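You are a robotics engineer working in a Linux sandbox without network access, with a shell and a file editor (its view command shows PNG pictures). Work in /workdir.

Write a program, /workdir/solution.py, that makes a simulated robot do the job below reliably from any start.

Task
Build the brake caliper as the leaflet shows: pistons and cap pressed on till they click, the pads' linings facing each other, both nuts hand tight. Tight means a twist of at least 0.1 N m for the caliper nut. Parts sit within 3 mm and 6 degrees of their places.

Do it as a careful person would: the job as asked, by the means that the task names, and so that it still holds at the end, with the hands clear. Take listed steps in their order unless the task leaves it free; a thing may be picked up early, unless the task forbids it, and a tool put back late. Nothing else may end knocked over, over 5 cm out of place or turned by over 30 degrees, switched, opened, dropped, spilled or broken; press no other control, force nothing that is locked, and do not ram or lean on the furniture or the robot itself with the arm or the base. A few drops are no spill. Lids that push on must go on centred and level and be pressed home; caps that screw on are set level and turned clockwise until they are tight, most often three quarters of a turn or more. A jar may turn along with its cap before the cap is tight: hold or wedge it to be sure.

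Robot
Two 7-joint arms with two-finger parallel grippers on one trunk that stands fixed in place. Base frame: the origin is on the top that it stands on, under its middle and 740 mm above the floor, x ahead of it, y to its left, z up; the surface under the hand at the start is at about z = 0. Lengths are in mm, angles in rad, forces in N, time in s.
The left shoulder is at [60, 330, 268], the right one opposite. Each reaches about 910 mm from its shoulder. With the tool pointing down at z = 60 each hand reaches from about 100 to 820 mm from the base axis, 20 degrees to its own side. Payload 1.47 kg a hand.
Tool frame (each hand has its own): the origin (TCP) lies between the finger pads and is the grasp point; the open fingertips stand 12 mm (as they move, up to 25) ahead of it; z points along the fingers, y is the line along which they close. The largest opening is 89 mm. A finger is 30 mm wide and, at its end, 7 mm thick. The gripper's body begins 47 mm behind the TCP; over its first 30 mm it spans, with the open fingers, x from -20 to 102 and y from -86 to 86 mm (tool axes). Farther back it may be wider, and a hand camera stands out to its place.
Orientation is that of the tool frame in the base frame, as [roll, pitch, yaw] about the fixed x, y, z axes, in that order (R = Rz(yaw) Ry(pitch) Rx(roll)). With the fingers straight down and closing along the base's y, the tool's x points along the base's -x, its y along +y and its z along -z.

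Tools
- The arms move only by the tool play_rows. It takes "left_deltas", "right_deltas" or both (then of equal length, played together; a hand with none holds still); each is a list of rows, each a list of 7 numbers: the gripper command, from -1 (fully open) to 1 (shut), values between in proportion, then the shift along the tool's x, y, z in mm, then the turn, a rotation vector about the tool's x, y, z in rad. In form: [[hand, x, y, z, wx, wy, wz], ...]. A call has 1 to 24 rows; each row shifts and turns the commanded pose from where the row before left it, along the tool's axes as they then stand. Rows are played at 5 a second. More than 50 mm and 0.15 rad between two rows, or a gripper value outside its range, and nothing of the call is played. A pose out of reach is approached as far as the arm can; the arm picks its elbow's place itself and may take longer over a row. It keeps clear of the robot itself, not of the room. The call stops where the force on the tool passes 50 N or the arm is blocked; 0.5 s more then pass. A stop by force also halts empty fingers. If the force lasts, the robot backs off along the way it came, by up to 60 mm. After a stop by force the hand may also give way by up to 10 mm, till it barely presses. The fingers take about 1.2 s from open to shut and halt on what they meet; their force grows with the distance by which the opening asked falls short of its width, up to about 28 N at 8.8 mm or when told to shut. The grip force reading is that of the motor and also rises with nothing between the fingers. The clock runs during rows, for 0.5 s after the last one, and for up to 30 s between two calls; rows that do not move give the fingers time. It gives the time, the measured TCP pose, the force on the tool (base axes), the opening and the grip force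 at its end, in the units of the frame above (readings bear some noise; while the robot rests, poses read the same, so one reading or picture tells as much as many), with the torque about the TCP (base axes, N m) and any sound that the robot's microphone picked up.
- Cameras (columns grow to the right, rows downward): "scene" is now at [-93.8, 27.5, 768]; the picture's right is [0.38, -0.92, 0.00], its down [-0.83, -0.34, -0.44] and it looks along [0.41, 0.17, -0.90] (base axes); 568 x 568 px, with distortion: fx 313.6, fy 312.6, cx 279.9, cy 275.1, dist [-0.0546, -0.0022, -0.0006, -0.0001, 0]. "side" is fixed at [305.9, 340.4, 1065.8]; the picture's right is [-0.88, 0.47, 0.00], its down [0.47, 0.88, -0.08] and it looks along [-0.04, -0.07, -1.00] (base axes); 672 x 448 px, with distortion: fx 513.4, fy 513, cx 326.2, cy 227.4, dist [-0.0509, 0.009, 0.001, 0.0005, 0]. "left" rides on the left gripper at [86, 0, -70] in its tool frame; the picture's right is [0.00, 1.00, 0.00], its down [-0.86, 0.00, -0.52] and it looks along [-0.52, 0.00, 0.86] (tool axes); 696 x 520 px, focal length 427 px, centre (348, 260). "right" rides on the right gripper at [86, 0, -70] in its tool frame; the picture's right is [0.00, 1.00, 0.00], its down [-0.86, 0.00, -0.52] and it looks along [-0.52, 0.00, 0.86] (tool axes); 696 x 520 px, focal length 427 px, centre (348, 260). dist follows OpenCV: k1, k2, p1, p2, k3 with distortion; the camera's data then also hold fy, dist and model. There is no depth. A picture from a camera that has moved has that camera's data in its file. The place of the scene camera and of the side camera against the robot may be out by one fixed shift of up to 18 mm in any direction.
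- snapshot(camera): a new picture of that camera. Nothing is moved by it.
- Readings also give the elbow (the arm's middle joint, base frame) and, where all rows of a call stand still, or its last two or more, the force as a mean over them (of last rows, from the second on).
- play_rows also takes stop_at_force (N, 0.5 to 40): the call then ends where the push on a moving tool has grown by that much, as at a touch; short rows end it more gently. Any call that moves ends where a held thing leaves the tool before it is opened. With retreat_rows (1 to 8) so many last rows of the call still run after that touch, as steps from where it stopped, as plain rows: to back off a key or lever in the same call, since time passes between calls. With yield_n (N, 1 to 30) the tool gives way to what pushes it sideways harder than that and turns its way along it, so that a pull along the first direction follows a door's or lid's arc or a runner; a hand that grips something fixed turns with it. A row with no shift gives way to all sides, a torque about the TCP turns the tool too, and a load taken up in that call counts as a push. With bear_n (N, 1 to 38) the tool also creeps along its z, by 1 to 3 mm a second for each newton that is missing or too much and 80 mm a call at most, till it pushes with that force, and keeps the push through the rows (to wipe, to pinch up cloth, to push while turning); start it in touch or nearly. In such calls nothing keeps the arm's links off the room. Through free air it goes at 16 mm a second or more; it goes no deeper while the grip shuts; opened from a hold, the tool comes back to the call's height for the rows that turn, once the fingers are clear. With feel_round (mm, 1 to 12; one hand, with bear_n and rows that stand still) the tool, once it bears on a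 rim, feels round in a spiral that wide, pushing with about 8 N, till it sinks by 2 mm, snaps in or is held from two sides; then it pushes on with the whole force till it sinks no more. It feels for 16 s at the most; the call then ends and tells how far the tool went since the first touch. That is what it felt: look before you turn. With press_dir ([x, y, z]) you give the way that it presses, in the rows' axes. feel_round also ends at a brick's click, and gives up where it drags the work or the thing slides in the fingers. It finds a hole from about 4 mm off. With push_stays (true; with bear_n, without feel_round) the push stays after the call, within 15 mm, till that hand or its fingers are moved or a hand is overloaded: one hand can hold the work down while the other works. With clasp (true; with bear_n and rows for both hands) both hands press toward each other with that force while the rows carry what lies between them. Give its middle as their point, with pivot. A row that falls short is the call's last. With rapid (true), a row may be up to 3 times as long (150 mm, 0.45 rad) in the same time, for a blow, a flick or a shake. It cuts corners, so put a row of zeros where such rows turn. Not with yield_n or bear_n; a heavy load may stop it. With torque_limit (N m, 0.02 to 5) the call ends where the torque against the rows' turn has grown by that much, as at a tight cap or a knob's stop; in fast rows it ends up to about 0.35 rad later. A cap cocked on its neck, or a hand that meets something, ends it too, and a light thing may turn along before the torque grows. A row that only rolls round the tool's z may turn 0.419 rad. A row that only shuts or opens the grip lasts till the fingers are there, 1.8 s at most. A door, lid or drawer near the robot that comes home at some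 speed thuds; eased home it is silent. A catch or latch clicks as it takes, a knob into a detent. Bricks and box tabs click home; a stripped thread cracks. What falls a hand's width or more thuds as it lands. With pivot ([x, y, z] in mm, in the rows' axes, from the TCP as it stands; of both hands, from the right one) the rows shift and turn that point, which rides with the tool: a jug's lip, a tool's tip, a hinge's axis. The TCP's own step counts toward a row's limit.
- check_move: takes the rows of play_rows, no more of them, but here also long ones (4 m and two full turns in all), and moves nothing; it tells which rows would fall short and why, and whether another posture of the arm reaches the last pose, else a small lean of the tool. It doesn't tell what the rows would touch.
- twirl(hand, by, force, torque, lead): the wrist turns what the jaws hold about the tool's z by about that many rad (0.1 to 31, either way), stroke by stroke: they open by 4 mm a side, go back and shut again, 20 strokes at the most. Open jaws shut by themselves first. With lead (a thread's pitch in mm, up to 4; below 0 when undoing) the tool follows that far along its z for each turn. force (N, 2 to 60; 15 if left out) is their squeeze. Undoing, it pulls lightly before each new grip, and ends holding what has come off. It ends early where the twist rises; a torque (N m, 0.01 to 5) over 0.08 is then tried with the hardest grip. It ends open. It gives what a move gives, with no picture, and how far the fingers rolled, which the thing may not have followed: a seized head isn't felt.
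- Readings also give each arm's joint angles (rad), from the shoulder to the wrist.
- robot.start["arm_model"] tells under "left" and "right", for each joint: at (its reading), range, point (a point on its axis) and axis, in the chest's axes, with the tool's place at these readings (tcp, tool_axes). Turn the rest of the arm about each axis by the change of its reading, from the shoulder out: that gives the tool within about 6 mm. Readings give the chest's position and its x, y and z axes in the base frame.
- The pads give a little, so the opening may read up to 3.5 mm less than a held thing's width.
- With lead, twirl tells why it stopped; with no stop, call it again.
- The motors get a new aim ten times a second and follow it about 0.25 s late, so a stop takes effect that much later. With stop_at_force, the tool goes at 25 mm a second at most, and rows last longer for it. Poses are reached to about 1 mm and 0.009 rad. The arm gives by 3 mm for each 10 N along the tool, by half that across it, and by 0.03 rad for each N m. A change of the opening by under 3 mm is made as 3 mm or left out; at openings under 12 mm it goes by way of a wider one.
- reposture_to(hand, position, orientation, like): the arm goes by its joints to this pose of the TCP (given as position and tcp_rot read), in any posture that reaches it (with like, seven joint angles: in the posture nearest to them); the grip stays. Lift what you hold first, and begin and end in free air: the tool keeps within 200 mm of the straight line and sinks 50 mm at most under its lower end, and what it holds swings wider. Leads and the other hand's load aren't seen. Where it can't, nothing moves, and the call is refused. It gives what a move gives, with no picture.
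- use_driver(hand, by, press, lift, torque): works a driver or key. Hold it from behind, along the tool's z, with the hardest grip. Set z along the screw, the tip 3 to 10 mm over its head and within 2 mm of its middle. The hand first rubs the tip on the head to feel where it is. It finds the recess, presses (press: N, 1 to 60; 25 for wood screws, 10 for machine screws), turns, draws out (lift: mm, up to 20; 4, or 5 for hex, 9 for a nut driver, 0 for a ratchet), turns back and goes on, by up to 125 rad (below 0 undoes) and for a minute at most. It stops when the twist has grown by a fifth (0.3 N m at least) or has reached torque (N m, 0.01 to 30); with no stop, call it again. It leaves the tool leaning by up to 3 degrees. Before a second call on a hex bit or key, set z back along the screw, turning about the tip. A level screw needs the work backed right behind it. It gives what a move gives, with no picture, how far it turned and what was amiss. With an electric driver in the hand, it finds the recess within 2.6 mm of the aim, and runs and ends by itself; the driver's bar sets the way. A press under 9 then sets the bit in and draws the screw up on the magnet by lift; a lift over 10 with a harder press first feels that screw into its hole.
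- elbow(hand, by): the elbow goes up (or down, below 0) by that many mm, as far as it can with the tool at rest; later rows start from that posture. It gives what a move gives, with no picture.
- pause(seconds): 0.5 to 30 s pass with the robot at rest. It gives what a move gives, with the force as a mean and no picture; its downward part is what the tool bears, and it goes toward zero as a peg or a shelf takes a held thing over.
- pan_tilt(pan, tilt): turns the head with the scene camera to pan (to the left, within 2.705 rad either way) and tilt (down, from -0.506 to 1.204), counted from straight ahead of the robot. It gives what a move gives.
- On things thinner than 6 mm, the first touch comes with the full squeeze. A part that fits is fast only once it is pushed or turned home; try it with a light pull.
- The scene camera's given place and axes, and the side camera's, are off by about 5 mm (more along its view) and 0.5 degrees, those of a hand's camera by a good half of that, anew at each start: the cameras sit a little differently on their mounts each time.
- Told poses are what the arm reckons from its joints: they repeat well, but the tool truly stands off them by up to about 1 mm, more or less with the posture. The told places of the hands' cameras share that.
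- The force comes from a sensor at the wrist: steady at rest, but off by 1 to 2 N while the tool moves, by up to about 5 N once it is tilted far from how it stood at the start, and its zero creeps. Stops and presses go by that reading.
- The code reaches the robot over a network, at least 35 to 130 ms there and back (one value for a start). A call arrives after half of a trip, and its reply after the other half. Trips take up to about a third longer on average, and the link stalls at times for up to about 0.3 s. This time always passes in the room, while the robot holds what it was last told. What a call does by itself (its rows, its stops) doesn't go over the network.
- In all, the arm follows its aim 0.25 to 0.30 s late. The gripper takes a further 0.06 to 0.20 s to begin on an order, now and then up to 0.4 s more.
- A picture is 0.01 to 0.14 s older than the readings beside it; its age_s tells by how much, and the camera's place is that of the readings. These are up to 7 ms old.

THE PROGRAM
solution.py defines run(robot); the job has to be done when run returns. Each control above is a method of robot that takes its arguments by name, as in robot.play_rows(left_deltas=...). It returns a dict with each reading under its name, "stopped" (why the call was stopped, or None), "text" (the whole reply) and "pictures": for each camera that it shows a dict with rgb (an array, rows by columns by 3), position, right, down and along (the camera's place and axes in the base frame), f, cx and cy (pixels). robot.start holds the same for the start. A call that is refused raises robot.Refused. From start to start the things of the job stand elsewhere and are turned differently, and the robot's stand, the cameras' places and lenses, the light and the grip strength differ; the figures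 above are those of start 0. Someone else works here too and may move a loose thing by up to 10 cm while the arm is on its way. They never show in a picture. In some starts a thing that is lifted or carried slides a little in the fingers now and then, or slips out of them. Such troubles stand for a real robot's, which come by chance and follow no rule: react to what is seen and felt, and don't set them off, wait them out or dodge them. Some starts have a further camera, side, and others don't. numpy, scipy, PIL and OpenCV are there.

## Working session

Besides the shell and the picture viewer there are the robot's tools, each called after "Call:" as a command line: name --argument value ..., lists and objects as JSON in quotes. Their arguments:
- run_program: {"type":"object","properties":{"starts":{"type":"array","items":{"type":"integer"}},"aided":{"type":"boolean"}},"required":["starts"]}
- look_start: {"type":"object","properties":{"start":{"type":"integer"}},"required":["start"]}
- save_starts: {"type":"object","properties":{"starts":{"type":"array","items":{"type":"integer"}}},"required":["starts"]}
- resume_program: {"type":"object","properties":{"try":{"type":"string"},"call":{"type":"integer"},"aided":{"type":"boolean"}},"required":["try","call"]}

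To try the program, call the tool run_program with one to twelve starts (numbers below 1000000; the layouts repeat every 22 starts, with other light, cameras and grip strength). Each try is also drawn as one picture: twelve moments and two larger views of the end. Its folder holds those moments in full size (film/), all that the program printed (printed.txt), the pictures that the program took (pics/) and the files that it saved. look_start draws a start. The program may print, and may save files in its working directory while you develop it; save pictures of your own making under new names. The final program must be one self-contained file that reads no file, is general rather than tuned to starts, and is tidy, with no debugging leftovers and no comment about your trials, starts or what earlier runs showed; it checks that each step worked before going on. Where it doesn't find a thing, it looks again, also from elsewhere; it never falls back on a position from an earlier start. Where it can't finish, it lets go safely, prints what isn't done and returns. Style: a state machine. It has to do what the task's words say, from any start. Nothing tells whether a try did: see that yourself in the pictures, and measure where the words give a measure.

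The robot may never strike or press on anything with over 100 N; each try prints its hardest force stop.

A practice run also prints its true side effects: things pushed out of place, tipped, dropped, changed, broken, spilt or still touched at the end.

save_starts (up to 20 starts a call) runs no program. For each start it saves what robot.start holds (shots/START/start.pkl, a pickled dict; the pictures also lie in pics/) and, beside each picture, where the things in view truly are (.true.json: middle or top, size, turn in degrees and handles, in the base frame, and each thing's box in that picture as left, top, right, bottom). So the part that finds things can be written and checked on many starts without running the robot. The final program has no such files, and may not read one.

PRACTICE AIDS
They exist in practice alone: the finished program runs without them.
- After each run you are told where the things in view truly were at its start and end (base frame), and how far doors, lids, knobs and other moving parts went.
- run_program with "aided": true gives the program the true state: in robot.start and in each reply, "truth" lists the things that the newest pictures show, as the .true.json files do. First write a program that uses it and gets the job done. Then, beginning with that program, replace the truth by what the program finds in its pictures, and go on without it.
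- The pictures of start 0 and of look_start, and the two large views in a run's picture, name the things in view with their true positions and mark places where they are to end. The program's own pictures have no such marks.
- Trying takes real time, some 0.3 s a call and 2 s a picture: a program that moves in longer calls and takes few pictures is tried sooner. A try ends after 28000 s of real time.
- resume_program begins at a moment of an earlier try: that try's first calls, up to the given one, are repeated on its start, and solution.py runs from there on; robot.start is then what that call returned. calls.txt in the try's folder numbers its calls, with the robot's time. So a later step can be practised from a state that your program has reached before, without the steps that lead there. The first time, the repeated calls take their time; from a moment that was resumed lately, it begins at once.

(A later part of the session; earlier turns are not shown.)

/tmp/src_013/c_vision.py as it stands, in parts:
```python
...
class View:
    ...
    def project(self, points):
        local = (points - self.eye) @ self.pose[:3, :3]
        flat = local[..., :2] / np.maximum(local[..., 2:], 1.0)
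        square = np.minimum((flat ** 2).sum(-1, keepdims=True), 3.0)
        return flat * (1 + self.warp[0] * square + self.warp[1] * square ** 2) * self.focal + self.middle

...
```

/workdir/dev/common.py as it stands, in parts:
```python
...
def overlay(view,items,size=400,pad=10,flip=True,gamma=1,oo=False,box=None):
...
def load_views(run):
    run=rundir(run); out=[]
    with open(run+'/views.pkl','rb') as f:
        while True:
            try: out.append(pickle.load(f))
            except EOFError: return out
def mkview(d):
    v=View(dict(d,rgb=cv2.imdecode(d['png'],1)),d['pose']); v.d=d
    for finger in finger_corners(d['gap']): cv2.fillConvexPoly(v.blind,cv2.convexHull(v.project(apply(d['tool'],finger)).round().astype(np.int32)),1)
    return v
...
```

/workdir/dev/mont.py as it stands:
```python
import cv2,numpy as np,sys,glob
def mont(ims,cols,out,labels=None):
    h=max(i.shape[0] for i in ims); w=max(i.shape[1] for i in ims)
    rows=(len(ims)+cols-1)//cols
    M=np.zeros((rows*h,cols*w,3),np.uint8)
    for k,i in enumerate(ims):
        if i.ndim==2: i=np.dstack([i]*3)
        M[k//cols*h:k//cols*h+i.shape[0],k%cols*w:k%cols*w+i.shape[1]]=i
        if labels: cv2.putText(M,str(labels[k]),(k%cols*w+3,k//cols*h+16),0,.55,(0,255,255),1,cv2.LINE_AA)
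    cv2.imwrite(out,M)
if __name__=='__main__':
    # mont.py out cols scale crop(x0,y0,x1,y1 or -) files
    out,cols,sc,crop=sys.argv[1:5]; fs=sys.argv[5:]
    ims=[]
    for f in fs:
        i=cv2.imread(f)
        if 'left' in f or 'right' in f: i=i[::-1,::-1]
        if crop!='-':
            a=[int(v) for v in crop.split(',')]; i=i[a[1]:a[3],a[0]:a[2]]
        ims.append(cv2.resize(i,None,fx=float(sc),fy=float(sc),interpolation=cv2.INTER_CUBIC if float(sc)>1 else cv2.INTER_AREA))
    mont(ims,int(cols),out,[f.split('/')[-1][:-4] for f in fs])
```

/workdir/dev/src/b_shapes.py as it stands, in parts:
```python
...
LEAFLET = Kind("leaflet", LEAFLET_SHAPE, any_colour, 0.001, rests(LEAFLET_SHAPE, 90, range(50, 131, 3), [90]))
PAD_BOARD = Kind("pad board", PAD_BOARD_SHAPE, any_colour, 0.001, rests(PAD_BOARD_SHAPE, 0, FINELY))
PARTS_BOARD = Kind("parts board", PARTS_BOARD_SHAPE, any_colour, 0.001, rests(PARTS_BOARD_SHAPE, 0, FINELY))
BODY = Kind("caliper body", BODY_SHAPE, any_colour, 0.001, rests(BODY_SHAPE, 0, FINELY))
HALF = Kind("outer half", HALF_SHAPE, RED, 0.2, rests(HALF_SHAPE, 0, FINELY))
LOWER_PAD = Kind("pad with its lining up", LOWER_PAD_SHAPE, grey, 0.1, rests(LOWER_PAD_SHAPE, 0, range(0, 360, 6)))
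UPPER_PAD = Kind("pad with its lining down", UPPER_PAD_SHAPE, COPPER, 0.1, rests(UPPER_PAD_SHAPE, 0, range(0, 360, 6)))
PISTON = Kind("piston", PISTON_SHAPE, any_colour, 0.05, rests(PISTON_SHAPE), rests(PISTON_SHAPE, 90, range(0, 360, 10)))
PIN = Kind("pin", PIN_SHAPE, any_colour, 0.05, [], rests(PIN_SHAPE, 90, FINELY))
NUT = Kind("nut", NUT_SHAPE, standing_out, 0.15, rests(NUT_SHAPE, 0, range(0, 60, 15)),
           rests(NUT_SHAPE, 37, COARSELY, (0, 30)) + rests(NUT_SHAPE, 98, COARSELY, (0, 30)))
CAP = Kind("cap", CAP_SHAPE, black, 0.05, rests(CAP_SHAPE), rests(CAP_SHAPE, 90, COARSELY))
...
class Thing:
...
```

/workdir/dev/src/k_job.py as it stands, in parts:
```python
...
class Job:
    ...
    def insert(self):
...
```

Call:
run_program --starts '[241,221,232,238,231,228,239,237]' --aided true

```text
start 241: the program ran to its end; ended at 1330 s after 575 calls; force stops 0; side effects: none; picture: runs/021_start241/film.png
truly, at the start (base frame, mm): caliper body middle [183.0, 203.0, 60.0], turned 95.0 degrees; pad pin middle [175.0, 390.0, 32.0], turned -90.0 degrees; brake pad middle [271.0, 490.0, 23.0], turned -90.0 degrees; pad pin middle [175.0, 350.0, 32.0], turned -90.0 degrees; brake pad middle [271.0, 380.0, 23.0], turned 90.0 degrees; outer caliper half middle [264.0, 54.0, 27.0], turned -10.0 degrees; brake piston middle [175.0, 510.0, 20.0], turned -90.0 degrees; caliper nut middle [136.0, 45.0, 15.0], turned 44.0 degrees; brake piston middle [175.0, 447.0, 20.0], turned -90.0 degrees; caliper nut middle [214.0, -59.0, 15.0], turned 76.0 degrees; bleed nipple cap middle [159.0, -118.0, 7.0], turned 113.0 degrees; orange t-shirt middle [467.0, -47.0, 44.0], its own corners (two of the hem, then the upper outer ends) [[373.0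, -56.0, 4.0], [477.0, -28.0, 2.0], [386.0, -176.0, 12.0], [398.0, 12.0, 1.0]], the middle of its top edge [577.0, -80.0, 5.0], 12% lying open; caliper parts board middle [225.0, -15.0, 9.0], turned -90.0 degrees; brake caliper leaflet middle [464.0, 357.0, 133.0], turned -81.0 degrees
truly, at the end (base frame, mm): caliper body middle [183.0, 203.0, 60.0], turned 95.0 degrees; pad pin middle [161.0, 227.0, 61.0], turned -158.0 degrees; brake pad middle [181.0, 203.0, 65.0], turned 95.0 degrees; pad pin middle [165.0, 175.0, 61.0], turned -111.0 degrees; brake pad middle [181.0, 202.0, 74.0], turned -85.0 degrees; outer caliper half middle [183.0, 203.0, 102.0], turned -86.0 degrees; brake piston middle [188.0, 222.0, 49.0], turned 79.0 degrees; caliper nut middle [188.0, 146.0, 112.0], turned 38.0 degrees; brake piston middle [191.0, 185.0, 49.0], turned 168.0 degrees; caliper nut middle [179.0, 260.0, 112.0], turned 69.0 degrees; bleed nipple cap middle [183.0, 203.0, 119.0], turned 158.0 degrees; orange t-shirt middle [467.0, -47.0, 44.0], its own corners (two of the hem, then the upper outer ends) [[373.0, -56.0, 4.0], [477.0, -28.0, 2.0], [386.0, -176.0, 12.0], [398.0, 12.0, 1.0]], the middle of its top edge [577.0, -80.0, 5.0], 12% lying open
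Setback: the piston is not where it was
The caliper is built.

start 221: the program ran to its end; ended at 1288 s after 538 calls; force stops 0; side effects: none; picture: runs/021_start221/film.png
truly, at the start (base frame, mm): caliper body middle [212.0, 222.0, 60.0], turned -178.0 degrees; pad pin middle [178.0, 402.0, 32.0], turned -91.0 degrees; brake pad middle [276.0, 500.0, 23.0], turned -91.0 degrees; brake pad middle [274.0, 390.0, 23.0], turned 89.0 degrees; outer caliper half middle [323.0, 61.0, 24.0], turned -82.0 degrees; brake piston middle [180.0, 522.0, 20.0], turned -91.0 degrees; caliper nut middle [164.0, 2.0, 15.0], turned 85.0 degrees; brake piston middle [179.0, 459.0, 20.0], turned -91.0 degrees; caliper nut middle [224.0, -62.0, 15.0], turned -141.0 degrees; bleed nipple cap middle [203.0, 11.0, 16.0], turned 91.0 degrees; orange t-shirt middle [467.0, -48.0, 44.0], its own corners (two of the hem, then the upper outer ends) [[373.0, -56.0, 4.0], [477.0, -29.0, 2.0], [386.0, -177.0, 12.0], [398.0, 12.0, 1.0]], the middle of its top edge [577.0, -80.0, 5.0], 12% lying open; caliper parts board middle [222.0, -4.0, 9.0], turned -87.0 degrees; brake caliper leaflet middle [503.0, 342.0, 133.0], turned -91.0 degrees; brake pad board middle [229.0, 446.0, 12.0], turned -91.0 degrees
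truly, at the end (base frame, mm): caliper body middle [212.0, 222.0, 60.0], turned -178.0 degrees; pad pin middle [187.0, 200.0, 61.0], turned 156.0 degrees; brake pad middle [212.0, 220.0, 65.0], turned -178.0 degrees; brake pad middle [212.0, 220.0, 74.0], turned 2.0 degrees; outer caliper half middle [213.0, 222.0, 102.0], turned 2.0 degrees; brake piston middle [193.0, 228.0, 49.0], turned -44.0 degrees; caliper nut middle [269.0, 224.0, 112.0], turned 51.0 degrees; brake piston middle [230.0, 229.0, 49.0], turned -121.0 degrees; caliper nut middle [155.0, 220.0, 112.0], turned -160.0 degrees; bleed nipple cap middle [213.0, 222.0, 119.0], turned 107.0 degrees; orange t-shirt middle [467.0, -48.0, 44.0], its own corners (two of the hem, then the upper outer ends) [[373.0, -56.0, 4.0], [477.0, -29.0, 2.0], [386.0, -177.0, 12.0], [398.0, 12.0, 1.0]], the middle of its top edge [577.0, -80.0, 5.0], 12% lying open
Setback: the fingers missed the nut
The caliper is built.

start 232: the program ran to its end; ended at 1227 s after 617 calls; force stops 0; side effects: none; picture: runs/021_start232/film.png
truly, at the start (base frame, mm): caliper body middle [191.0, -88.0, 60.0], turned -89.0 degrees; pad pin middle [175.0, 90.0, 32.0], turned -90.0 degrees; brake pad middle [271.0, 190.0, 23.0], turned -90.0 degrees; pad pin middle [175.0, 50.0, 32.0], turned -90.0 degrees; brake pad middle [271.0, 80.0, 23.0], turned 90.0 degrees; outer caliper half middle [289.0, -364.0, 34.0], turned 83.0 degrees; brake piston middle [175.0, 210.0, 20.0], turned -90.0 degrees; caliper nut middle [156.0, -221.0, 15.0], turned -51.0 degrees; brake piston middle [175.0, 147.0, 20.0], turned -90.0 degrees; caliper nut middle [133.0, -254.0, 8.0], turned 0.0 degrees; bleed nipple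 cap middle [212.0, -369.0, 16.0], turned 87.0 degrees; brake caliper leaflet middle [486.0, -12.0, 133.0], turned -87.0 degrees; brake pad board middle [225.0, 135.0, 12.0], turned -90.0 degrees; orange t-shirt middle [467.0, -348.0, 44.0], its own corners (two of the hem, then the upper outer ends) [[373.0, -356.0, 4.0], [477.0, -329.0, 2.0], [386.0, -477.0, 12.0], [398.0, -288.0, 1.0]], the middle of its top edge [577.0, -380.0, 5.0], 12% lying open; caliper parts board middle [233.0, -312.0, 9.0], turned -95.0 degrees
truly, at the end (base frame, mm): caliper body middle [191.0, -87.0, 60.0], turned -89.0 degrees; pad pin middle [211.0, -61.0, 61.0], turned -96.0 degrees; brake pad middle [194.0, -87.0, 65.0], turned -89.0 degrees; pad pin middle [213.0, -113.0, 61.0], turned -175.0 degrees; brake pad middle [193.0, -87.0, 74.0], turned 91.0 degrees; outer caliper half middle [373.0, -6.0, 18.0], turned -48.0 degrees; brake piston middle [185.0, -69.0, 49.0], turned -116.0 degrees; caliper nut middle [156.0, -221.0, 15.0], turned -51.0 degrees; brake piston middle [186.0, -106.0, 49.0], turned -81.0 degrees; caliper nut middle [133.0, -254.0, 8.0], turned 0.0 degrees; bleed nipple cap middle [212.0, -369.0, 16.0], turned 87.0 degrees; orange t-shirt middle [467.0, -348.0, 44.0], its own corners (two of the hem, then the upper outer ends) [[373.0, -356.0, 4.0], [477.0, -329.0, 2.0], [386.0, -477.0, 12.0], [398.0, -288.0, 1.0]], the middle of its top edge [577.0, -380.0, 5.0], 12% lying open; caliper parts board middle [233.0, -312.0, 9.0], turned -95.0 degrees; brake caliper leaflet middle [539.0, -9.0, 133.0], turned -86.0 degrees
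Setback: the body is not where it was
Setback: the body is not where it was
Setback: the body is not to be seen
Setback: the body is not where it was
Setback: the body is not where it was
Setback: the body is not where it was
Setback: the body is not where it was
Setback: the body is not where it was
Setback: the outer half slipped out of the fingers
Not done: outer half, nut, nut, cap

start 238: the program ran to its end; ended at 1404 s after 704 calls; force stops 0; side effects: bc nut is still touched; picture: runs/021_start238/film.png
truly, at the start (base frame, mm): caliper body middle [222.0, 13.0, 60.0], turned -170.0 degrees; pad pin middle [175.0, 190.0, 32.0], turned -90.0 degrees; brake pad middle [271.0, 290.0, 23.0], turned -90.0 degrees; pad pin middle [175.0, 150.0, 32.0], turned -90.0 degrees; brake pad middle [271.0, 180.0, 23.0], turned 90.0 degrees; outer caliper half middle [276.0, -261.0, 33.0], turned 158.0 degrees; brake piston middle [175.0, 310.0, 20.0], turned -90.0 degrees; caliper nut middle [168.0, -303.0, 15.0], turned 58.0 degrees; brake piston middle [175.0, 247.0, 20.0], turned -90.0 degrees; caliper nut middle [117.0, -174.0, 8.0], turned 72.0 degrees; bleed nipple cap middle [133.0, -205.0, 16.0], turned 98.0 degrees; brake caliper leaflet middle [485.0, 114.0, 133.0], turned -78.0 degrees; orange t-shirt middle [467.0, -248.0, 44.0], its own corners (two of the hem, then the upper outer ends) [[373.0, -256.0, 4.0], [477.0, -229.0, 2.0], [386.0, -377.0, 12.0], [398.0, -188.0, 1.0]], the middle of its top edge [577.0, -280.0, 5.0], 12% lying open; brake pad board middle [225.0, 235.0, 12.0], turned -90.0 degrees; caliper parts board middle [218.0, -209.0, 9.0], turned -90.0 degrees
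truly, at the end (base frame, mm): caliper body middle [222.0, 13.0, 60.0], turned -170.0 degrees; pad pin middle [251.0, -2.0, 61.0], turned -65.0 degrees; brake pad middle [222.0, 12.0, 65.0], turned -170.0 degrees; pad pin middle [200.0, -12.0, 61.0], turned -129.0 degrees; brake pad middle [222.0, 11.0, 74.0], turned 11.0 degrees; outer caliper half middle [222.0, 13.0, 102.0], turned -169.0 degrees; brake piston middle [203.0, 16.0, 49.0], turned 88.0 degrees; caliper nut middle [-205.0, 697.0, 224.0], turned 158.0 degrees; brake piston middle [239.0, 23.0, 49.0], turned -92.0 degrees; caliper nut middle [117.0, -174.0, 8.0], turned 72.0 degrees; bleed nipple cap middle [133.0, -205.0, 16.0], turned 98.0 degrees; orange t-shirt middle [467.0, -248.0, 44.0], its own corners (two of the hem, then the upper outer ends) [[373.0, -256.0, 4.0], [477.0, -229.0, 2.0], [386.0, -377.0, 12.0], [398.0, -188.0, 1.0]], the middle of its top edge [577.0, -280.0, 5.0], 12% lying open; caliper parts board middle [218.0, -209.0, 9.0], turned -90.0 degrees
Setback: the piston is not where it was
Setback: the pin cannot be brought to its seat
Setback: the pin cannot be brought to its seat
Setback: the pin cannot be brought to its seat
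Setback: the body is not where it was
Setback: the body is not to be seen
Setback: the body is not to be seen
Setback: the body is not to be seen
Setback: the body is not to be seen
Setback: the body is not to be seen
Setback: the body is not to be seen
Setback: the body is not to be seen
Setback: the body is not to be seen
Setback: the body is not to be seen
Not done: nut, nut, cap

start 231: the program ran to its end; ended at 1085 s after 521 calls; force stops 0; side effects: none; picture: runs/021_start231/film.png
truly, at the start (base frame, mm): caliper body middle [240.0, 203.0, 60.0], turned -73.0 degrees; pad pin middle [175.0, 390.0, 32.0], turned -90.0 degrees; brake pad middle [271.0, 490.0, 23.0], turned -90.0 degrees; pad pin middle [175.0, 350.0, 32.0], turned -90.0 degrees; brake pad middle [271.0, 380.0, 23.0], turned 90.0 degrees; outer caliper half middle [227.0, 39.0, 34.0], turned -16.0 degrees; brake piston middle [175.0, 510.0, 20.0], turned -90.0 degrees; caliper nut middle [144.0, -119.0, 10.0], turned 141.0 degrees; brake piston middle [175.0, 447.0, 20.0], turned -90.0 degrees; caliper nut middle [125.0, -61.0, 6.0], turned -99.0 degrees; bleed nipple cap middle [235.0, -58.0, 16.0], turned -135.0 degrees; orange t-shirt middle [467.0, -48.0, 44.0], its own corners (two of the hem, then the upper outer ends) [[373.0, -56.0, 4.0], [477.0, -29.0, 2.0], [386.0, -177.0, 12.0], [398.0, 12.0, 1.0]], the middle of its top edge [577.0, -80.0, 5.0], 12% lying open; brake caliper leaflet middle [460.0, 278.0, 133.0], turned -84.0 degrees; caliper parts board middle [225.0, -15.0, 9.0], turned -90.0 degrees; brake pad board middle [225.0, 435.0, 12.0], turned -90.0 degrees
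truly, at the end (base frame, mm): caliper body middle [240.0, 203.0, 60.0], turned -73.0 degrees; pad pin middle [267.0, 184.0, 61.0], turned 148.0 degrees; brake pad middle [271.0, 490.0, 23.0], turned -90.0 degrees; pad pin middle [354.0, 89.0, 4.0], turned 171.0 degrees; brake pad middle [271.0, 380.0, 23.0], turned 90.0 degrees; outer caliper half middle [227.0, 39.0, 34.0], turned -16.0 degrees; brake piston middle [229.0, 219.0, 49.0], turned 155.0 degrees; caliper nut middle [144.0, -119.0, 10.0], turned 141.0 degrees; brake piston middle [239.0, 183.0, 49.0], turned 152.0 degrees; caliper nut middle [125.0, -61.0, 6.0], turned -99.0 degrees; bleed nipple cap middle [235.0, -58.0, 16.0], turned -135.0 degrees; orange t-shirt middle [467.0, -48.0, 44.0], its own corners (two of the hem, then the upper outer ends) [[373.0, -56.0, 3.0], [477.0, -29.0, 2.0], [386.0, -177.0, 12.0], [398.0, 12.0, 1.0]], the middle of its top edge [577.0, -80.0, 5.0], 12% lying open
Setback: the pin does not go into its seat
Setback: the pin cannot be brought to its seat
Setback: the pin cannot be brought to its seat
Setback: the pin is not where it was
Setback: the pin is not where it was
Setback: the pin is not where it was
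Setback: the pin is not where it was
Setback: no way to take the pin
Not done: pin, pad with its lining up, pad with its lining down, outer half, nut, nut, cap

start 228: the program ran to its end; ended at 1036 s after 522 calls; force stops 0; side effects: none; picture: runs/021_start228/film.png
truly, at the start (base frame, mm): caliper body middle [260.0, 29.0, 60.0], turned -4.0 degrees; pad pin middle [175.0, 190.0, 32.0], turned -90.0 degrees; brake pad middle [271.0, 290.0, 23.0], turned -90.0 degrees; pad pin middle [175.0, 150.0, 32.0], turned -90.0 degrees; brake pad middle [271.0, 180.0, 23.0], turned 90.0 degrees; outer caliper half middle [215.0, -250.0, 31.0], turned 97.0 degrees; brake piston middle [175.0, 310.0, 20.0], turned -90.0 degrees; caliper nut middle [192.0, -131.0, 15.0], turned -172.0 degrees; brake piston middle [175.0, 247.0, 20.0], turned -90.0 degrees; caliper nut middle [138.0, -220.0, 10.0], turned 178.0 degrees; bleed nipple cap middle [130.0, -185.0, 7.0], turned 177.0 degrees; brake caliper leaflet middle [484.0, 144.0, 133.0], turned -90.0 degrees; brake pad board middle [225.0, 235.0, 12.0], turned -90.0 degrees
truly, at the end (base frame, mm): caliper body middle [260.0, 29.0, 60.0], turned -4.0 degrees; pad pin middle [235.0, 51.0, 61.0], turned -138.0 degrees; brake pad middle [260.0, 31.0, 65.0], turned -4.0 degrees; pad pin middle [288.0, 47.0, 61.0], turned -93.0 degrees; brake pad middle [260.0, 31.0, 74.0], turned 176.0 degrees; outer caliper half middle [611.0, 528.0, 18.0], turned -77.0 degrees; brake piston middle [278.0, 21.0, 49.0], turned -50.0 degrees; caliper nut middle [192.0, -131.0, 15.0], turned -172.0 degrees; brake piston middle [241.0, 24.0, 49.0], turned -36.0 degrees; caliper nut middle [138.0, -220.0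, 10.0], turned 178.0 degrees; bleed nipple cap middle [130.0, -185.0, 7.0], turned 177.0 degrees; orange t-shirt middle [467.0, -248.0, 44.0], its own corners (two of the hem, then the upper outer ends) [[373.0, -256.0, 4.0], [477.0, -229.0, 2.0], [386.0, -377.0, 12.0], [398.0, -188.0, 1.0]], the middle of its top edge [577.0, -280.0, 5.0], 12% lying open; caliper parts board middle [235.0, -218.0, 9.0], turned -89.0 degrees
Setback: the body is not where it was
Setback: the body is not where it was
Setback: the outer half slipped out of the fingers
Setback: the outer half is not where it was
Setback: the outer half is not where it was
Setback: the outer half is not where it was
Setback: the outer half is not where it was
Setback: the outer half is not where it was
Not done: outer half, nut, nut, cap

start 239: the program ran to its end; ended at 1091 s after 450 calls; force stops 0; side effects: none; picture: runs/021_start239/film.png
truly, at the start (base frame, mm): caliper body middle [268.0, 41.0, 60.0], turned 37.0 degrees; pad pin middle [227.0, 251.0, 32.0], turned -89.0 degrees; brake pad middle [322.0, 352.0, 23.0], turned -89.0 degrees; pad pin middle [228.0, 211.0, 32.0], turned -89.0 degrees; brake pad middle [324.0, 242.0, 23.0], turned 91.0 degrees; outer caliper half middle [342.0, -285.0, 28.0], turned -112.0 degrees; brake piston middle [225.0, 371.0, 20.0], turned -89.0 degrees; caliper nut middle [241.0, -205.0, 15.0], turned -44.0 degrees; brake piston middle [266.0, 202.0, 20.0], turned -92.0 degrees; caliper nut middle [210.0, -144.0, 15.0], turned -98.0 degrees; bleed nipple cap middle [219.0, -263.0, 16.0], turned -2.0 degrees; brake caliper leaflet middle [522.0, 191.0, 133.0], turned -94.0 degrees; brake pad board middle [277.0, 296.0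, 12.0], turned -89.0 degrees; orange t-shirt middle [517.0, -197.0, 44.0], its own corners (two of the hem, then the upper outer ends) [[423.0, -206.0, 4.0], [527.0, -178.0, 2.0], [436.0, -326.0, 12.0], [448.0, -138.0, 1.0]], the middle of its top edge [627.0, -230.0, 5.0], 12% lying open; caliper parts board middle [288.0, -186.0, 9.0], turned -95.0 degrees
truly, at the end (base frame, mm): caliper body middle [268.0, 41.0, 60.0], turned 37.0 degrees; pad pin middle [234.0, 42.0, 61.0], turned -53.0 degrees; brake pad middle [267.0, 43.0, 65.0], turned 37.0 degrees; pad pin middle [276.0, 73.0, 61.0], turned -49.0 degrees; brake pad middle [267.0, 43.0, 74.0], turned -143.0 degrees; outer caliper half middle [268.0, 42.0, 102.0], turned 37.0 degrees; brake piston middle [286.0, 47.0, 49.0], turned -5.0 degrees; caliper nut middle [313.0, 75.0, 112.0], turned -21.0 degrees; brake piston middle [257.0, 25.0, 49.0], turned -52.0 degrees; caliper nut middle [222.0, 7.0, 112.0], turned -95.0 degrees; bleed nipple cap middle [268.0, 42.0, 119.0], turned 14.0 degrees; orange t-shirt middle [517.0, -197.0, 44.0], its own corners (two of the hem, then the upper outer ends) [[423.0, -206.0, 4.0], [527.0, -178.0, 2.0], [436.0, -326.0, 12.0], [448.0, -138.0, 1.0]], the middle of its top edge [627.0, -230.0, 5.0], 12% lying open; caliper parts board middle [288.0, -186.0, 9.0], turned -95.0 degrees
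The caliper is built.

start 237: the program ran to its end; ended at 1234 s after 694 calls; force stops 0; side effects: bc nut is still touched; picture: runs/021_start237/film.png
truly, at the start (base frame, mm): caliper body middle [201.0, -48.0, 60.0], turned 101.0 degrees; pad pin middle [225.0, 140.0, 32.0], turned -90.0 degrees; brake pad middle [321.0, 240.0, 23.0], turned -90.0 degrees; pad pin middle [225.0, 100.0, 32.0], turned -90.0 degrees; brake pad middle [321.0, 130.0, 23.0], turned 90.0 degrees; outer caliper half middle [337.0, -257.0, 33.0], turned -172.0 degrees; brake piston middle [225.0, 260.0, 20.0], turned -90.0 degrees; caliper nut middle [210.0, -160.0, 8.0], turned 97.0 degrees; brake piston middle [225.0, 197.0, 20.0], turned -90.0 degrees; caliper nut middle [261.0, -353.0, 15.0], turned 108.0 degrees; bleed nipple cap middle [235.0, -225.0, 16.0], turned -20.0 degrees; brake caliper leaflet middle [539.0, 109.0, 133.0], turned -83.0 degrees; brake pad board middle [275.0, 185.0, 12.0], turned -90.0 degrees; orange t-shirt middle [517.0, -298.0, 44.0], its own corners (two of the hem, then the upper outer ends) [[423.0, -306.0, 4.0], [527.0, -279.0, 2.0], [436.0, -427.0, 12.0], [448.0, -238.0, 1.0]], the middle of its top edge [627.0, -330.0, 5.0], 12% lying open
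truly, at the end (base frame, mm): caliper body middle [200.0, -48.0, 60.0], turned 101.0 degrees; pad pin middle [185.0, -78.0, 61.0], turned -64.0 degrees; brake pad middle [198.0, -49.0, 65.0], turned 101.0 degrees; pad pin middle [175.0, -27.0, 61.0], turned -64.0 degrees; brake pad middle [197.0, -48.0, 74.0], turned -79.0 degrees; outer caliper half middle [200.0, -48.0, 102.0], turned 101.0 degrees; brake piston middle [203.0, -29.0, 49.0], turned -111.0 degrees; caliper nut middle [210.0, -160.0, 8.0], turned 97.0 degrees; brake piston middle [210.0, -65.0, 49.0], turned -68.0 degrees; caliper nut middle [-201.0, 690.0, 225.0], turned -24.0 degrees; bleed nipple cap middle [235.0, -225.0, 16.0], turned -20.0 degrees; orange t-shirt middle [507.0, -307.0, 39.0], its own corners (two of the hem, then the upper outer ends) [[417.0, -328.0, 6.0], [519.0, -285.0, 1.0], [453.0, -444.0, 13.0], [432.0, -255.0, 1.0]], the middle of its top edge [629.0, -326.0, 4.0], 12% lying open; caliper parts board middle [275.0, -265.0, 9.0], turned -90.0 degrees
Setback: the body is not where it was
Setback: the body is not where it was
Setback: the outer half slipped out of the fingers
Setback: the outer half does not go into its seat
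Setback: the body is not where it was
Setback: the body is not to be seen
Setback: the outer half slipped out of the fingers
Setback: it found no way there; nothing moved
Setback: it found no way there; nothing moved
Setback: it found no way there; nothing moved
Setback: it found no way there; nothing moved
Setback: it found no way there; nothing moved
Setback: it found no way there; nothing moved
Setback: it found no way there; nothing moved
Setback: it found no way there; nothing moved
Setback: it found no way there; nothing moved
Setback: the body is not to be seen
Not done: nut, nut, cap
```

```bash
cd /workdir
cat > dev/lg.sh <<'E'
#!/bin/bash
# lg.sh RUN START from to : log between robot times
awk -v a=$3 -v b=$4 '{for(i=1;i<=NF;i++) if($i ~ /^[0-9]+$/){t=$i;break}; if(t>=a && t<=b) print}' /workdir/runs/$1_start$2/${5:-log}.txt | tr -s ' ' | sed 's/\[ /[/g' | cut -c1-${W:-170}
E
cat > dev/tr.sh <<'E'
#!/bin/bash
awk -v a=$3 -v b=$4 '$1>=a && $1<=b' /workdir/runs/$1_start$2/trace.txt | tr -s ' ' | sed "s/, /,/g; s/play_rows/P/; s/reposture_to/R/; s/'stop_at_force'/saf/; s/ {} / /" | cut -c1-${W:-170}
E
chmod +x dev/*.sh
for s in 241 221 232 238 231 228 239 237; do echo -n "$s: "; grep -E " body \[|== check|!! refit" runs/021_start$s/log.txt | sed -E 's/.*== check.*/|/; s/.*!! refit.*/X/; s/.*\] z [-0-9.]+ 0?\.?([0-9]+).*/\1/' | tr '\n' ' '; echo; done
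```

```text
241: 86 69 59 76 86 | 172    TRUE body [183.0, 203.0] 95.0 ([18.5, -6.6, 49.0], 0) 86 68 65 74 87 | 390    TRUE body [183.0, 203.0] 95.0 ([18.5, -6.6, 49.0], 0) ([-18.6, -6.4, 49.0], 0) 73 71 87 | 474    TRUE body [183.0, 203.0] 95.0 ([25.8, 19.8, 61.0], 0) 76 76 84 | 536    TRUE body [183.0, 203.0] 95.0 ([25.8, 19.8, 61.0], 0) ([-26.3, 20.4, 61.0], 0) 64 64 85 | 612    TRUE body [183.0, 203.0] 95.0 ([0.2, 2.0, 65.0], 0) 65 68 84 | 673    TRUE body [183.0, 203.0] 95.0 ([0.2, 2.0, 65.0], 0) ([-0.7, 3.1, 74.0], 180) 53 51 79 | 759    TRUE body [183.0, 203.0] 95.0 ([-1.0, 0.1, 102.0], 0) 67 67 71 73 | 1001    TRUE body [183.0, 203.0] 95.0 ([57.1, -1.0, 112.0], 0) 73 73 65 72 | 1237    TRUE body [183.0, 203.0] 95.0 ([-57.2, -0.0, 112.0], 0) ([57.1, -1.0, 112.0], 0) 7 72 64 69 | 1318    TRUE body [183.0, 203.0] 95.0 ([-0.0, 0.0, 119.0], 0) 
221: 88 76 73 78 87 | 162    TRUE body [212.0, 222.0] -178.0 ([18.8, -6.7, 49.0], 0) 77 65 76 86 | 253    TRUE body [212.0, 222.0] -178.0 ([18.8, -6.7, 49.0], 0) ([-18.2, -6.4, 49.0], 0) 84 76 86 | 320    TRUE body [212.0, 222.0] -178.0 ([25.7, 20.1, 61.0], 0) 77 8 88 | 379    TRUE body [212.0, 222.0] -178.0 ([25.7, 20.1, 61.0], 0) ([-26.3, 19.9, 61.0], 0) 64 64 88 | 450    TRUE body [212.0, 222.0] -178.0 ([0.0, 1.0, 65.0], 0) 71 72 84 | 516    TRUE body [212.0, 222.0] -178.0 ([0.0, 1.0, 65.0], 0) ([0.1, 2.0, 74.0], 180) 59 58 8 | 589    TRUE body [212.0, 222.0] -178.0 ([-1.0, 0.0, 102.0], 0) 75 65 53 54 79 | 989    TRUE body [212.0, 222.0] -178.0 ([57.0, 0.0, 112.0], 0) 71 83 75 75 | 1212    TRUE body [212.0, 222.0] -178.0 ([-57.0, -0.0, 112.0], 0) ([57.0, 0.0, 112.0], 0) 73 76 76 76 | 1282    TRUE body [212.0, 222.0] -178.0 ([-1.0, 0.0, 119.0], 0) 
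232: 85 76 73 73 82 | 161    TRUE body [191.0, -88.0] -89.0 ([17.9, -5.3, 49.0], 0) 74 68 69 84 | 232    TRUE body [191.0, -87.0] -89.0 ([-18.1, -5.7, 49.0], 0) ([18.9, -5.3, 49.0], 0) 79 73 86 | 287    TRUE body [191.0, -87.0] -89.0 ([26.4, 21.5, 61.0], 0) 83 78 87 | 340    TRUE body [191.0, -87.0] -89.0 ([-25.6, 20.5, 61.0], 0) ([26.4, 21.5, 61.0], 0) 58 57 86 | 389    TRUE body [191.0, -87.0] -89.0 ([0.1, 3.0, 65.0], 0) 63 63 77 | 447    TRUE body [191.0, -87.0] -89.0 ([0.1, 3.0, 65.0], 0) ([0.0, 2.0, 74.0], 180) X 85 X 84 X X X 45 X 47 X 51 
238: 9 69 65 77 89 | 165    TRUE body [222.0, 13.0] -170.0 ([18.2, -6.3, 49.0], 0) 89 76 69 77 88 | 333    TRUE body [222.0, 13.0] -170.0 ([18.2, -6.3, 49.0], 0) ([-18.5, -6.9, 49.0], 0) 88 89 9 84 69 86 | 676    TRUE body [222.0, 13.0] -170.0 ([26.0, 20.8, 61.0], 0) 79 73 87 | 733    TRUE body [222.0, 13.0] -170.0 ([-26.0, 19.8, 61.0], 0) ([26.0, 20.8, 61.0], 0) 69 68 87 | 786    TRUE body [222.0, 13.0] -170.0 ([0.2, 1.0, 65.0], 0) 72 72 85 | 833    TRUE body [222.0, 13.0] -170.0 ([0.2, 1.0, 65.0], 0) ([0.3, 2.0, 74.0], 180) 57 55 72 | 887    TRUE body [222.0, 13.0] -170.0 ([0.0, 0.0, 102.0], 0) X 
231: 84 79 72 75 81 | 157    TRUE body [240.0, 203.0] -73.0 ([18.8, -6.8, 49.0], 0) 76 61 72 8 | 228    TRUE body [240.0, 203.0] -73.0 ([-18.5, -5.8, 49.0], 0) ([18.8, -6.8, 49.0], 0) 74 71 86 | 296    TRUE body [240.0, 203.0] -73.0 ([26.1, 20.3, 61.0], 0) 83 74 81 76 8 79 83 84 81 
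228: 81 65 55 72 78 | 156    TRUE body [260.0, 29.0] -4.0 ([18.5, -6.7, 49.0], 0) 79 73 77 88 | 246    TRUE body [260.0, 29.0] -4.0 ([18.5, -6.7, 49.0], 0) ([-18.6, -6.3, 49.0], 0) 83 79 88 | 296    TRUE body [260.0, 29.0] -4.0 ([26.7, 19.9, 61.0], 0) 8 71 83 | 344    TRUE body [260.0, 29.0] -4.0 ([-26.5, 20.2, 61.0], 0) ([26.7, 19.9, 61.0], 0) 7 68 85 | 394    TRUE body [260.0, 29.0] -4.0 ([-0.1, 2.0, 65.0], 0) 74 72 84 | 440    TRUE body [260.0, 29.0] -4.0 ([-0.1, 2.0, 65.0], 0) ([-0.1, 2.0, 74.0], 180) X 47 X 8 74 73 81 77 
239: 87 76 71 76 87 | 167    TRUE body [268.0, 41.0] 37.0 ([18.0, -6.0, 49.0], 0) 8 75 75 9 | 242    TRUE body [268.0, 41.0] 37.0 ([18.0, -6.0, 49.0], 0) ([-18.4, -6.2, 49.0], 0) 88 72 88 | 291    TRUE body [268.0, 41.0] 37.0 ([25.6, 20.7, 61.0], 0) 82 75 9 | 346    TRUE body [268.0, 41.0] 37.0 ([-26.6, 21.3, 61.0], 0) ([25.6, 20.7, 61.0], 0) 67 69 85 | 408    TRUE body [268.0, 41.0] 37.0 ([0.4, 2.2, 65.0], 0) 7 69 83 | 459    TRUE body [268.0, 41.0] 37.0 ([0.4, 2.2, 65.0], 0) ([0.4, 2.2, 74.0], 180) 53 51 78 | 520    TRUE body [268.0, 41.0] 37.0 ([0.0, 0.0, 102.0], 0) 78 77 74 7 | 761    TRUE body [268.0, 41.0] 37.0 ([56.4, 0.1, 112.0], 0) 73 74 67 76 | 994    TRUE body [268.0, 41.0] 37.0 ([56.4, 0.1, 112.0], 0) ([-57.2, 0.5, 112.0], 0) 74 72 72 75 | 1080    TRUE body [268.0, 41.0] 37.0 ([0.6, 0.8, 119.0], 0) 
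237: 88 76 7 76 86 | 165    TRUE body [201.0, -48.0] 101.0 ([18.3, -5.6, 49.0], 0) 78 73 76 84 | 234    TRUE body [201.0, -48.0] 101.0 ([18.3, -5.6, 49.0], 0) ([-18.4, -5.6, 49.0], 0) 83 66 89 | 285    TRUE body [201.0, -48.0] 101.0 ([25.4, 20.5, 61.0], 0) 83 68 85 | 332    TRUE body [201.0, -48.0] 101.0 ([-26.4, 21.4, 61.0], 0) ([25.4, 20.5, 61.0], 0) 7 7 87 | 390    TRUE body [201.0, -48.0] 101.0 ([-0.6, 2.2, 65.0], 0) 72 72 85 | 447    TRUE body [201.0, -48.0] 101.0 ([-0.6, 2.2, 65.0], 0) ([0.6, 2.9, 74.0], 180) 48 X 84 46 X 88 86 51 48 87 47 X 85 57 53 74 | 1112    TRUE body [200.0, -48.0] 101.0 ([0.0, 0.0, 102.0], 0) 
```

```bash
cd /workdir && for s in 241 221 232 238 231 228 239 237; do echo "$s: $(grep -c SLID runs/021_start$s/log.txt) slid; grip $(grep '== pick' runs/021_start$s/log.txt | head -1 | sed -E 's/.*gap [0-9.]+ ([0-9.]+).*/\1/')"; done; grep -n -E "!! (insert|pick|inspect|set_down) " runs/021_start231/log.txt | cut -c1-100 | head -3;  grep -h -B6 -A1 "does not go" runs/021_start231/log.txt | tr -s ' ' | cut -c1-170
```

```text
241: 1 slid; grip 27.6
221: 0 slid; grip 27.6
232: 5 slid; grip 28.2
238: 0 slid; grip 27.8
231: 3 slid; grip 28.5
228: 1 slid; grip 28.3
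239: 0 slid; grip 28.0
237: 3 slid; grip 28.1
53:429 !! insert Setback('the pin does not go into its seat')
61:507 !! insert Setback('the pin cannot be brought to its seat')
69:588 !! insert Setback('the pin cannot be brought to its seat')
306 == inspect pin cpu2 [175.21 349.25 29.36] tilt 1.13 score 0.89
v31 336 == pick pin cpu12 left [ 2. 0. 52.72] lean 20.26 gap 6.6 27.7 q6 1.6 
342 grasp [-0.02 -0.03 -0.08 -0.26 -2.33 0.34] 0.42 
v32 342 body [-0.37 -0.14 0.11 0. -0.02 -0. ] z 0.1 0.83 
346 grasp [-0. 0.01 0.13 0.04 0.13 -0.05] 0.41 
v33 346 body [-0.22 -0.06 -0.13 0. 0.01 -0.07] z -0.03 0.74 
429 !! insert Setback('the pin does not go into its seat')
431 == recover pin cpu0
```

```bash
cd /workdir && sed -n '/^def show/,/^def [a-z]*(/p;/^def mkview/,/^$/p;/^def overlay/,/^def mont/p' dev/common.py | head -50; dev/tr.sh 021 231 340 372 | cut -d' ' -f1,2,4- | sed "s/{saf: 4}/g/; s/ M \[.*gap/ gap/" | head -14
```

```text
def overlay(view,items,size=400,pad=10,flip=True,gamma=1,oo=False,box=None):
    px=[drawn_edges(view,s,p,outline_only=oo)[1] for s,p in items]; al=np.vstack(px)
    lo,hi=(al.min(0)-pad,al.max(0)+pad) if box is None else (np.array(box[:2]),np.array(box[2:])); k=size/(hi-lo).max()
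    A=np.float32([[k,0,-lo[0]*k],[0,k,-lo[1]*k]])
    im=cv2.warpAffine(np.ascontiguousarray(view.rgb[:,:,::-1]),A,tuple(np.ceil((hi-lo)*k).astype(int)),flags=cv2.INTER_CUBIC)
    if gamma!=1: im=(255*(im/255.)**gamma).astype(np.uint8)
    for i,p in enumerate(px):
        for q in (p-lo)*k: cv2.circle(im,tuple(np.round(q*16).astype(int)),10,[(0,255,0),(255,255,0),(255,0,255)][i%3],-1,cv2.LINE_AA,4)
    return np.ascontiguousarray(im[::-1,::-1]) if flip else im
import re as _re
def _parts():
    s=open(D+'/src/g_arm.py').read(); s=s[s.index('    def spare('):]; s=s[:s.index('\n\n')]
    s=s.replace('return np.min([','return np.array([').replace('], axis=0)',']).T').replace('def spare','def parts')
    exec('if 1:\n'+s,globals()); Arm.parts=parts
_parts()
class FakeRobot:
    def __init__(s,n): s.start=pickle.load(open(f'/workdir/shots/{n}/start.pkl','rb'))
def load_views(run):
    run=rundir(run); out=[]
    with open(run+'/views.pkl','rb') as f:
        while True:
            try: out.append(pickle.load(f))
            except EOFError: return out
def mkview(d):
def mkview(d):
    v=View(dict(d,rgb=cv2.imdecode(d['png'],1)),d['pose']); v.d=d
    v=View(dict(d,rgb=cv2.imdecode(d['png'],1)),d['pose']); v.d=d
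    for finger in finger_corners(d['gap']): cv2.fillConvexPoly(v.blind,cv2.convexHull(v.project(apply(d['tool'],finger)).round().astype(np.int32)),1)
    for finger in finger_corners(d['gap']): cv2.fillConvexPoly(v.blind,cv2.convexHull(v.project(apply(d['tool'],finger)).round().astype(np.int32)),1)
    return v
    return v
def show(run,ids,cols=3,scale=.6,crop=None,gamma=1,out='/workdir/v/a.png'):
def show(run,ids,cols=3,scale=.6,crop=None,gamma=1,out='/workdir/v/a.png'):
def show(run,ids,cols=3,scale=.6,crop=None,gamma=1,out='/workdir/v/a.png'):
    V=load_views(run); ims=[]
    V=load_views(run); ims=[]
    V=load_views(run); ims=[]
    for i in ids:
    for i in ids:
    for i in ids:
        im=cv2.imdecode(V[i]['png'],1)[::-1,::-1,::-1]
        im=cv2.imdecode(V[i]['png'],1)[::-1,::-1,::-1]
        im=cv2.imdecode(V[i]['png'],1)[::-1,::-1,::-1]
        if crop: im=im[crop[1]:crop[3],crop[0]:crop[2]]
        if crop: im=im[crop[1]:crop[3],crop[0]:crop[2]]
        if crop: im=im[crop[1]:crop[3],crop[0]:crop[2]]
        im=(255*(im/255.)**gamma).astype(np.uint8)
        im=(255*(im/255.)**gamma).astype(np.uint8)
        im=(255*(im/255.)**gamma).astype(np.uint8)
        ims.append(cv2.resize(im,None,fx=scale,fy=scale,interpolation=cv2.INTER_AREA if scale<1 else cv2.INTER_CUBIC))
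341.3 R [269.2,235.0,156.2] F [-0.2,0.6,-0.1] gap 6.6 27.5 
342.4 pause {'seconds': 0.5} [358.8,-314.7,359.8] F [0.3,0.2,-0.4] gap 88.9 0.1 
344.7 P [266.8,234.3,114.3] F [0.0,0.4,-0.3] gap 6.6 27.4 
345.9 pause {'seconds': 0.5} [358.8,-314.7,359.8] F [0.3,0.1,-0.6] gap 88.9 0.1 
347.2 P [267.3,234.4,111.0] F [-0.1,0.5,-0.6] gap 6.6 26.6 
349.5 P g [266.7,234.5,104.4] F [-0.3,0.5,0.2] gap 6.6 27.7 stopped in row 8 (left hand): TOUCH 
350.6 P g [266.9,234.5,104.4] F [-0.1,0.5,0.2] gap 6.6 27.3 stopped in row 3 (left hand): TOUCH 
351.5 P [266.8,234.7,110.4] F [0.0,0.3,-0.1] gap 6.6 27.1 
352.6 P [266.8,233.4,110.3] F [-0.1,0.0,-0.2] gap 6.6 28.1 
354.9 P g [266.6,234.1,104.3] F [-0.4,0.4,0.4] gap 6.6 27.9 stopped in row 8 (left hand): TOUCH 
356.2 P g [266.8,234.0,104.3] F [-0.2,0.4,0.4] gap 6.6 27.3 stopped in row 3 (left hand): TOUCH 
357.0 P [266.4,234.4,110.6] F [0.1,0.4,-0.4] gap 6.6 27.9 
357.9 P [267.8,232.4,110.9] F [0.1,0.7,-0.4] gap 6.6 27.1 
360.0 P g [267.6,232.2,104.8] F [0.0,0.6,0.4] gap 6.6 27.8 stopped in row 7 (left hand): TOUCH 
```

```bash
cd /workdir && cat >> dev/common.py <<'E'
KINDS={k.name:k for k in (BODY,HALF,LOWER_PAD,UPPER_PAD,PISTON,PIN,NUT,CAP,PAD_BOARD,PARTS_BOARD,LEAFLET)}
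def things_of(d):
    return [Thing(KINDS[n],d['tool']@d['grasp'] if held else p) for n,p,held in d['things'] if n in KINDS]
def held_of(d):
    return next((Thing(KINDS[n],d['tool']@d['grasp']) for n,p,held in d['things'] if held),None)
def body_of(d): return next(t for t in things_of(d) if t.kind is BODY)
E
cat > /tmp/t1.py <<'E'
import sys; sys.path.insert(0,'/workdir/dev')
from common import *
V=load_views((21,231)); d=V[33]; v=mkview(d); h=held_of(d); b=body_of(d)
c=v.project(h.centre)
ims=[overlay(v,[(h.shape,h.pose),(b.shape,b.pose)],size=480,box=(c[0]-55,c[1]-75,c[0]+55,c[1]+55),gamma=.7)]
for st,kind in ((232,HALF),(238,NUT)):
    V=load_views((21,st)); d=[d for d in V if held_of(d) and held_of(d).kind is kind][0]
    v=mkview(d); h=held_of(d); b=body_of(d)
    ims.append(overlay(v,[(h.shape,h.pose),(b.shape,b.pose)],size=520,box=(0,0,696,520),gamma=.7))
cv2.imwrite('v/a.png',mont(ims,3))
E
grep -n "def mont" dev/*.py; python3 /tmp/t1.py
```

```text
dev/mont.py:2:def mont(ims,cols,out,labels=None):Traceback (most recent call last):
  File "/tmp/t1.py", line 10, in <module>
    cv2.imwrite('v/a.png',mont(ims,3))
                          ~~~~^^^^^^^
TypeError: mont() missing 1 required positional argument: 'out'
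```

```bash
cd /workdir && sed -i "s/cv2.imwrite('v\/a.png',mont(ims,3))/mont(ims,3,'v\/a.png')/" /tmp/t1.py && python3 /tmp/t1.py
```

```text
(no output)
```

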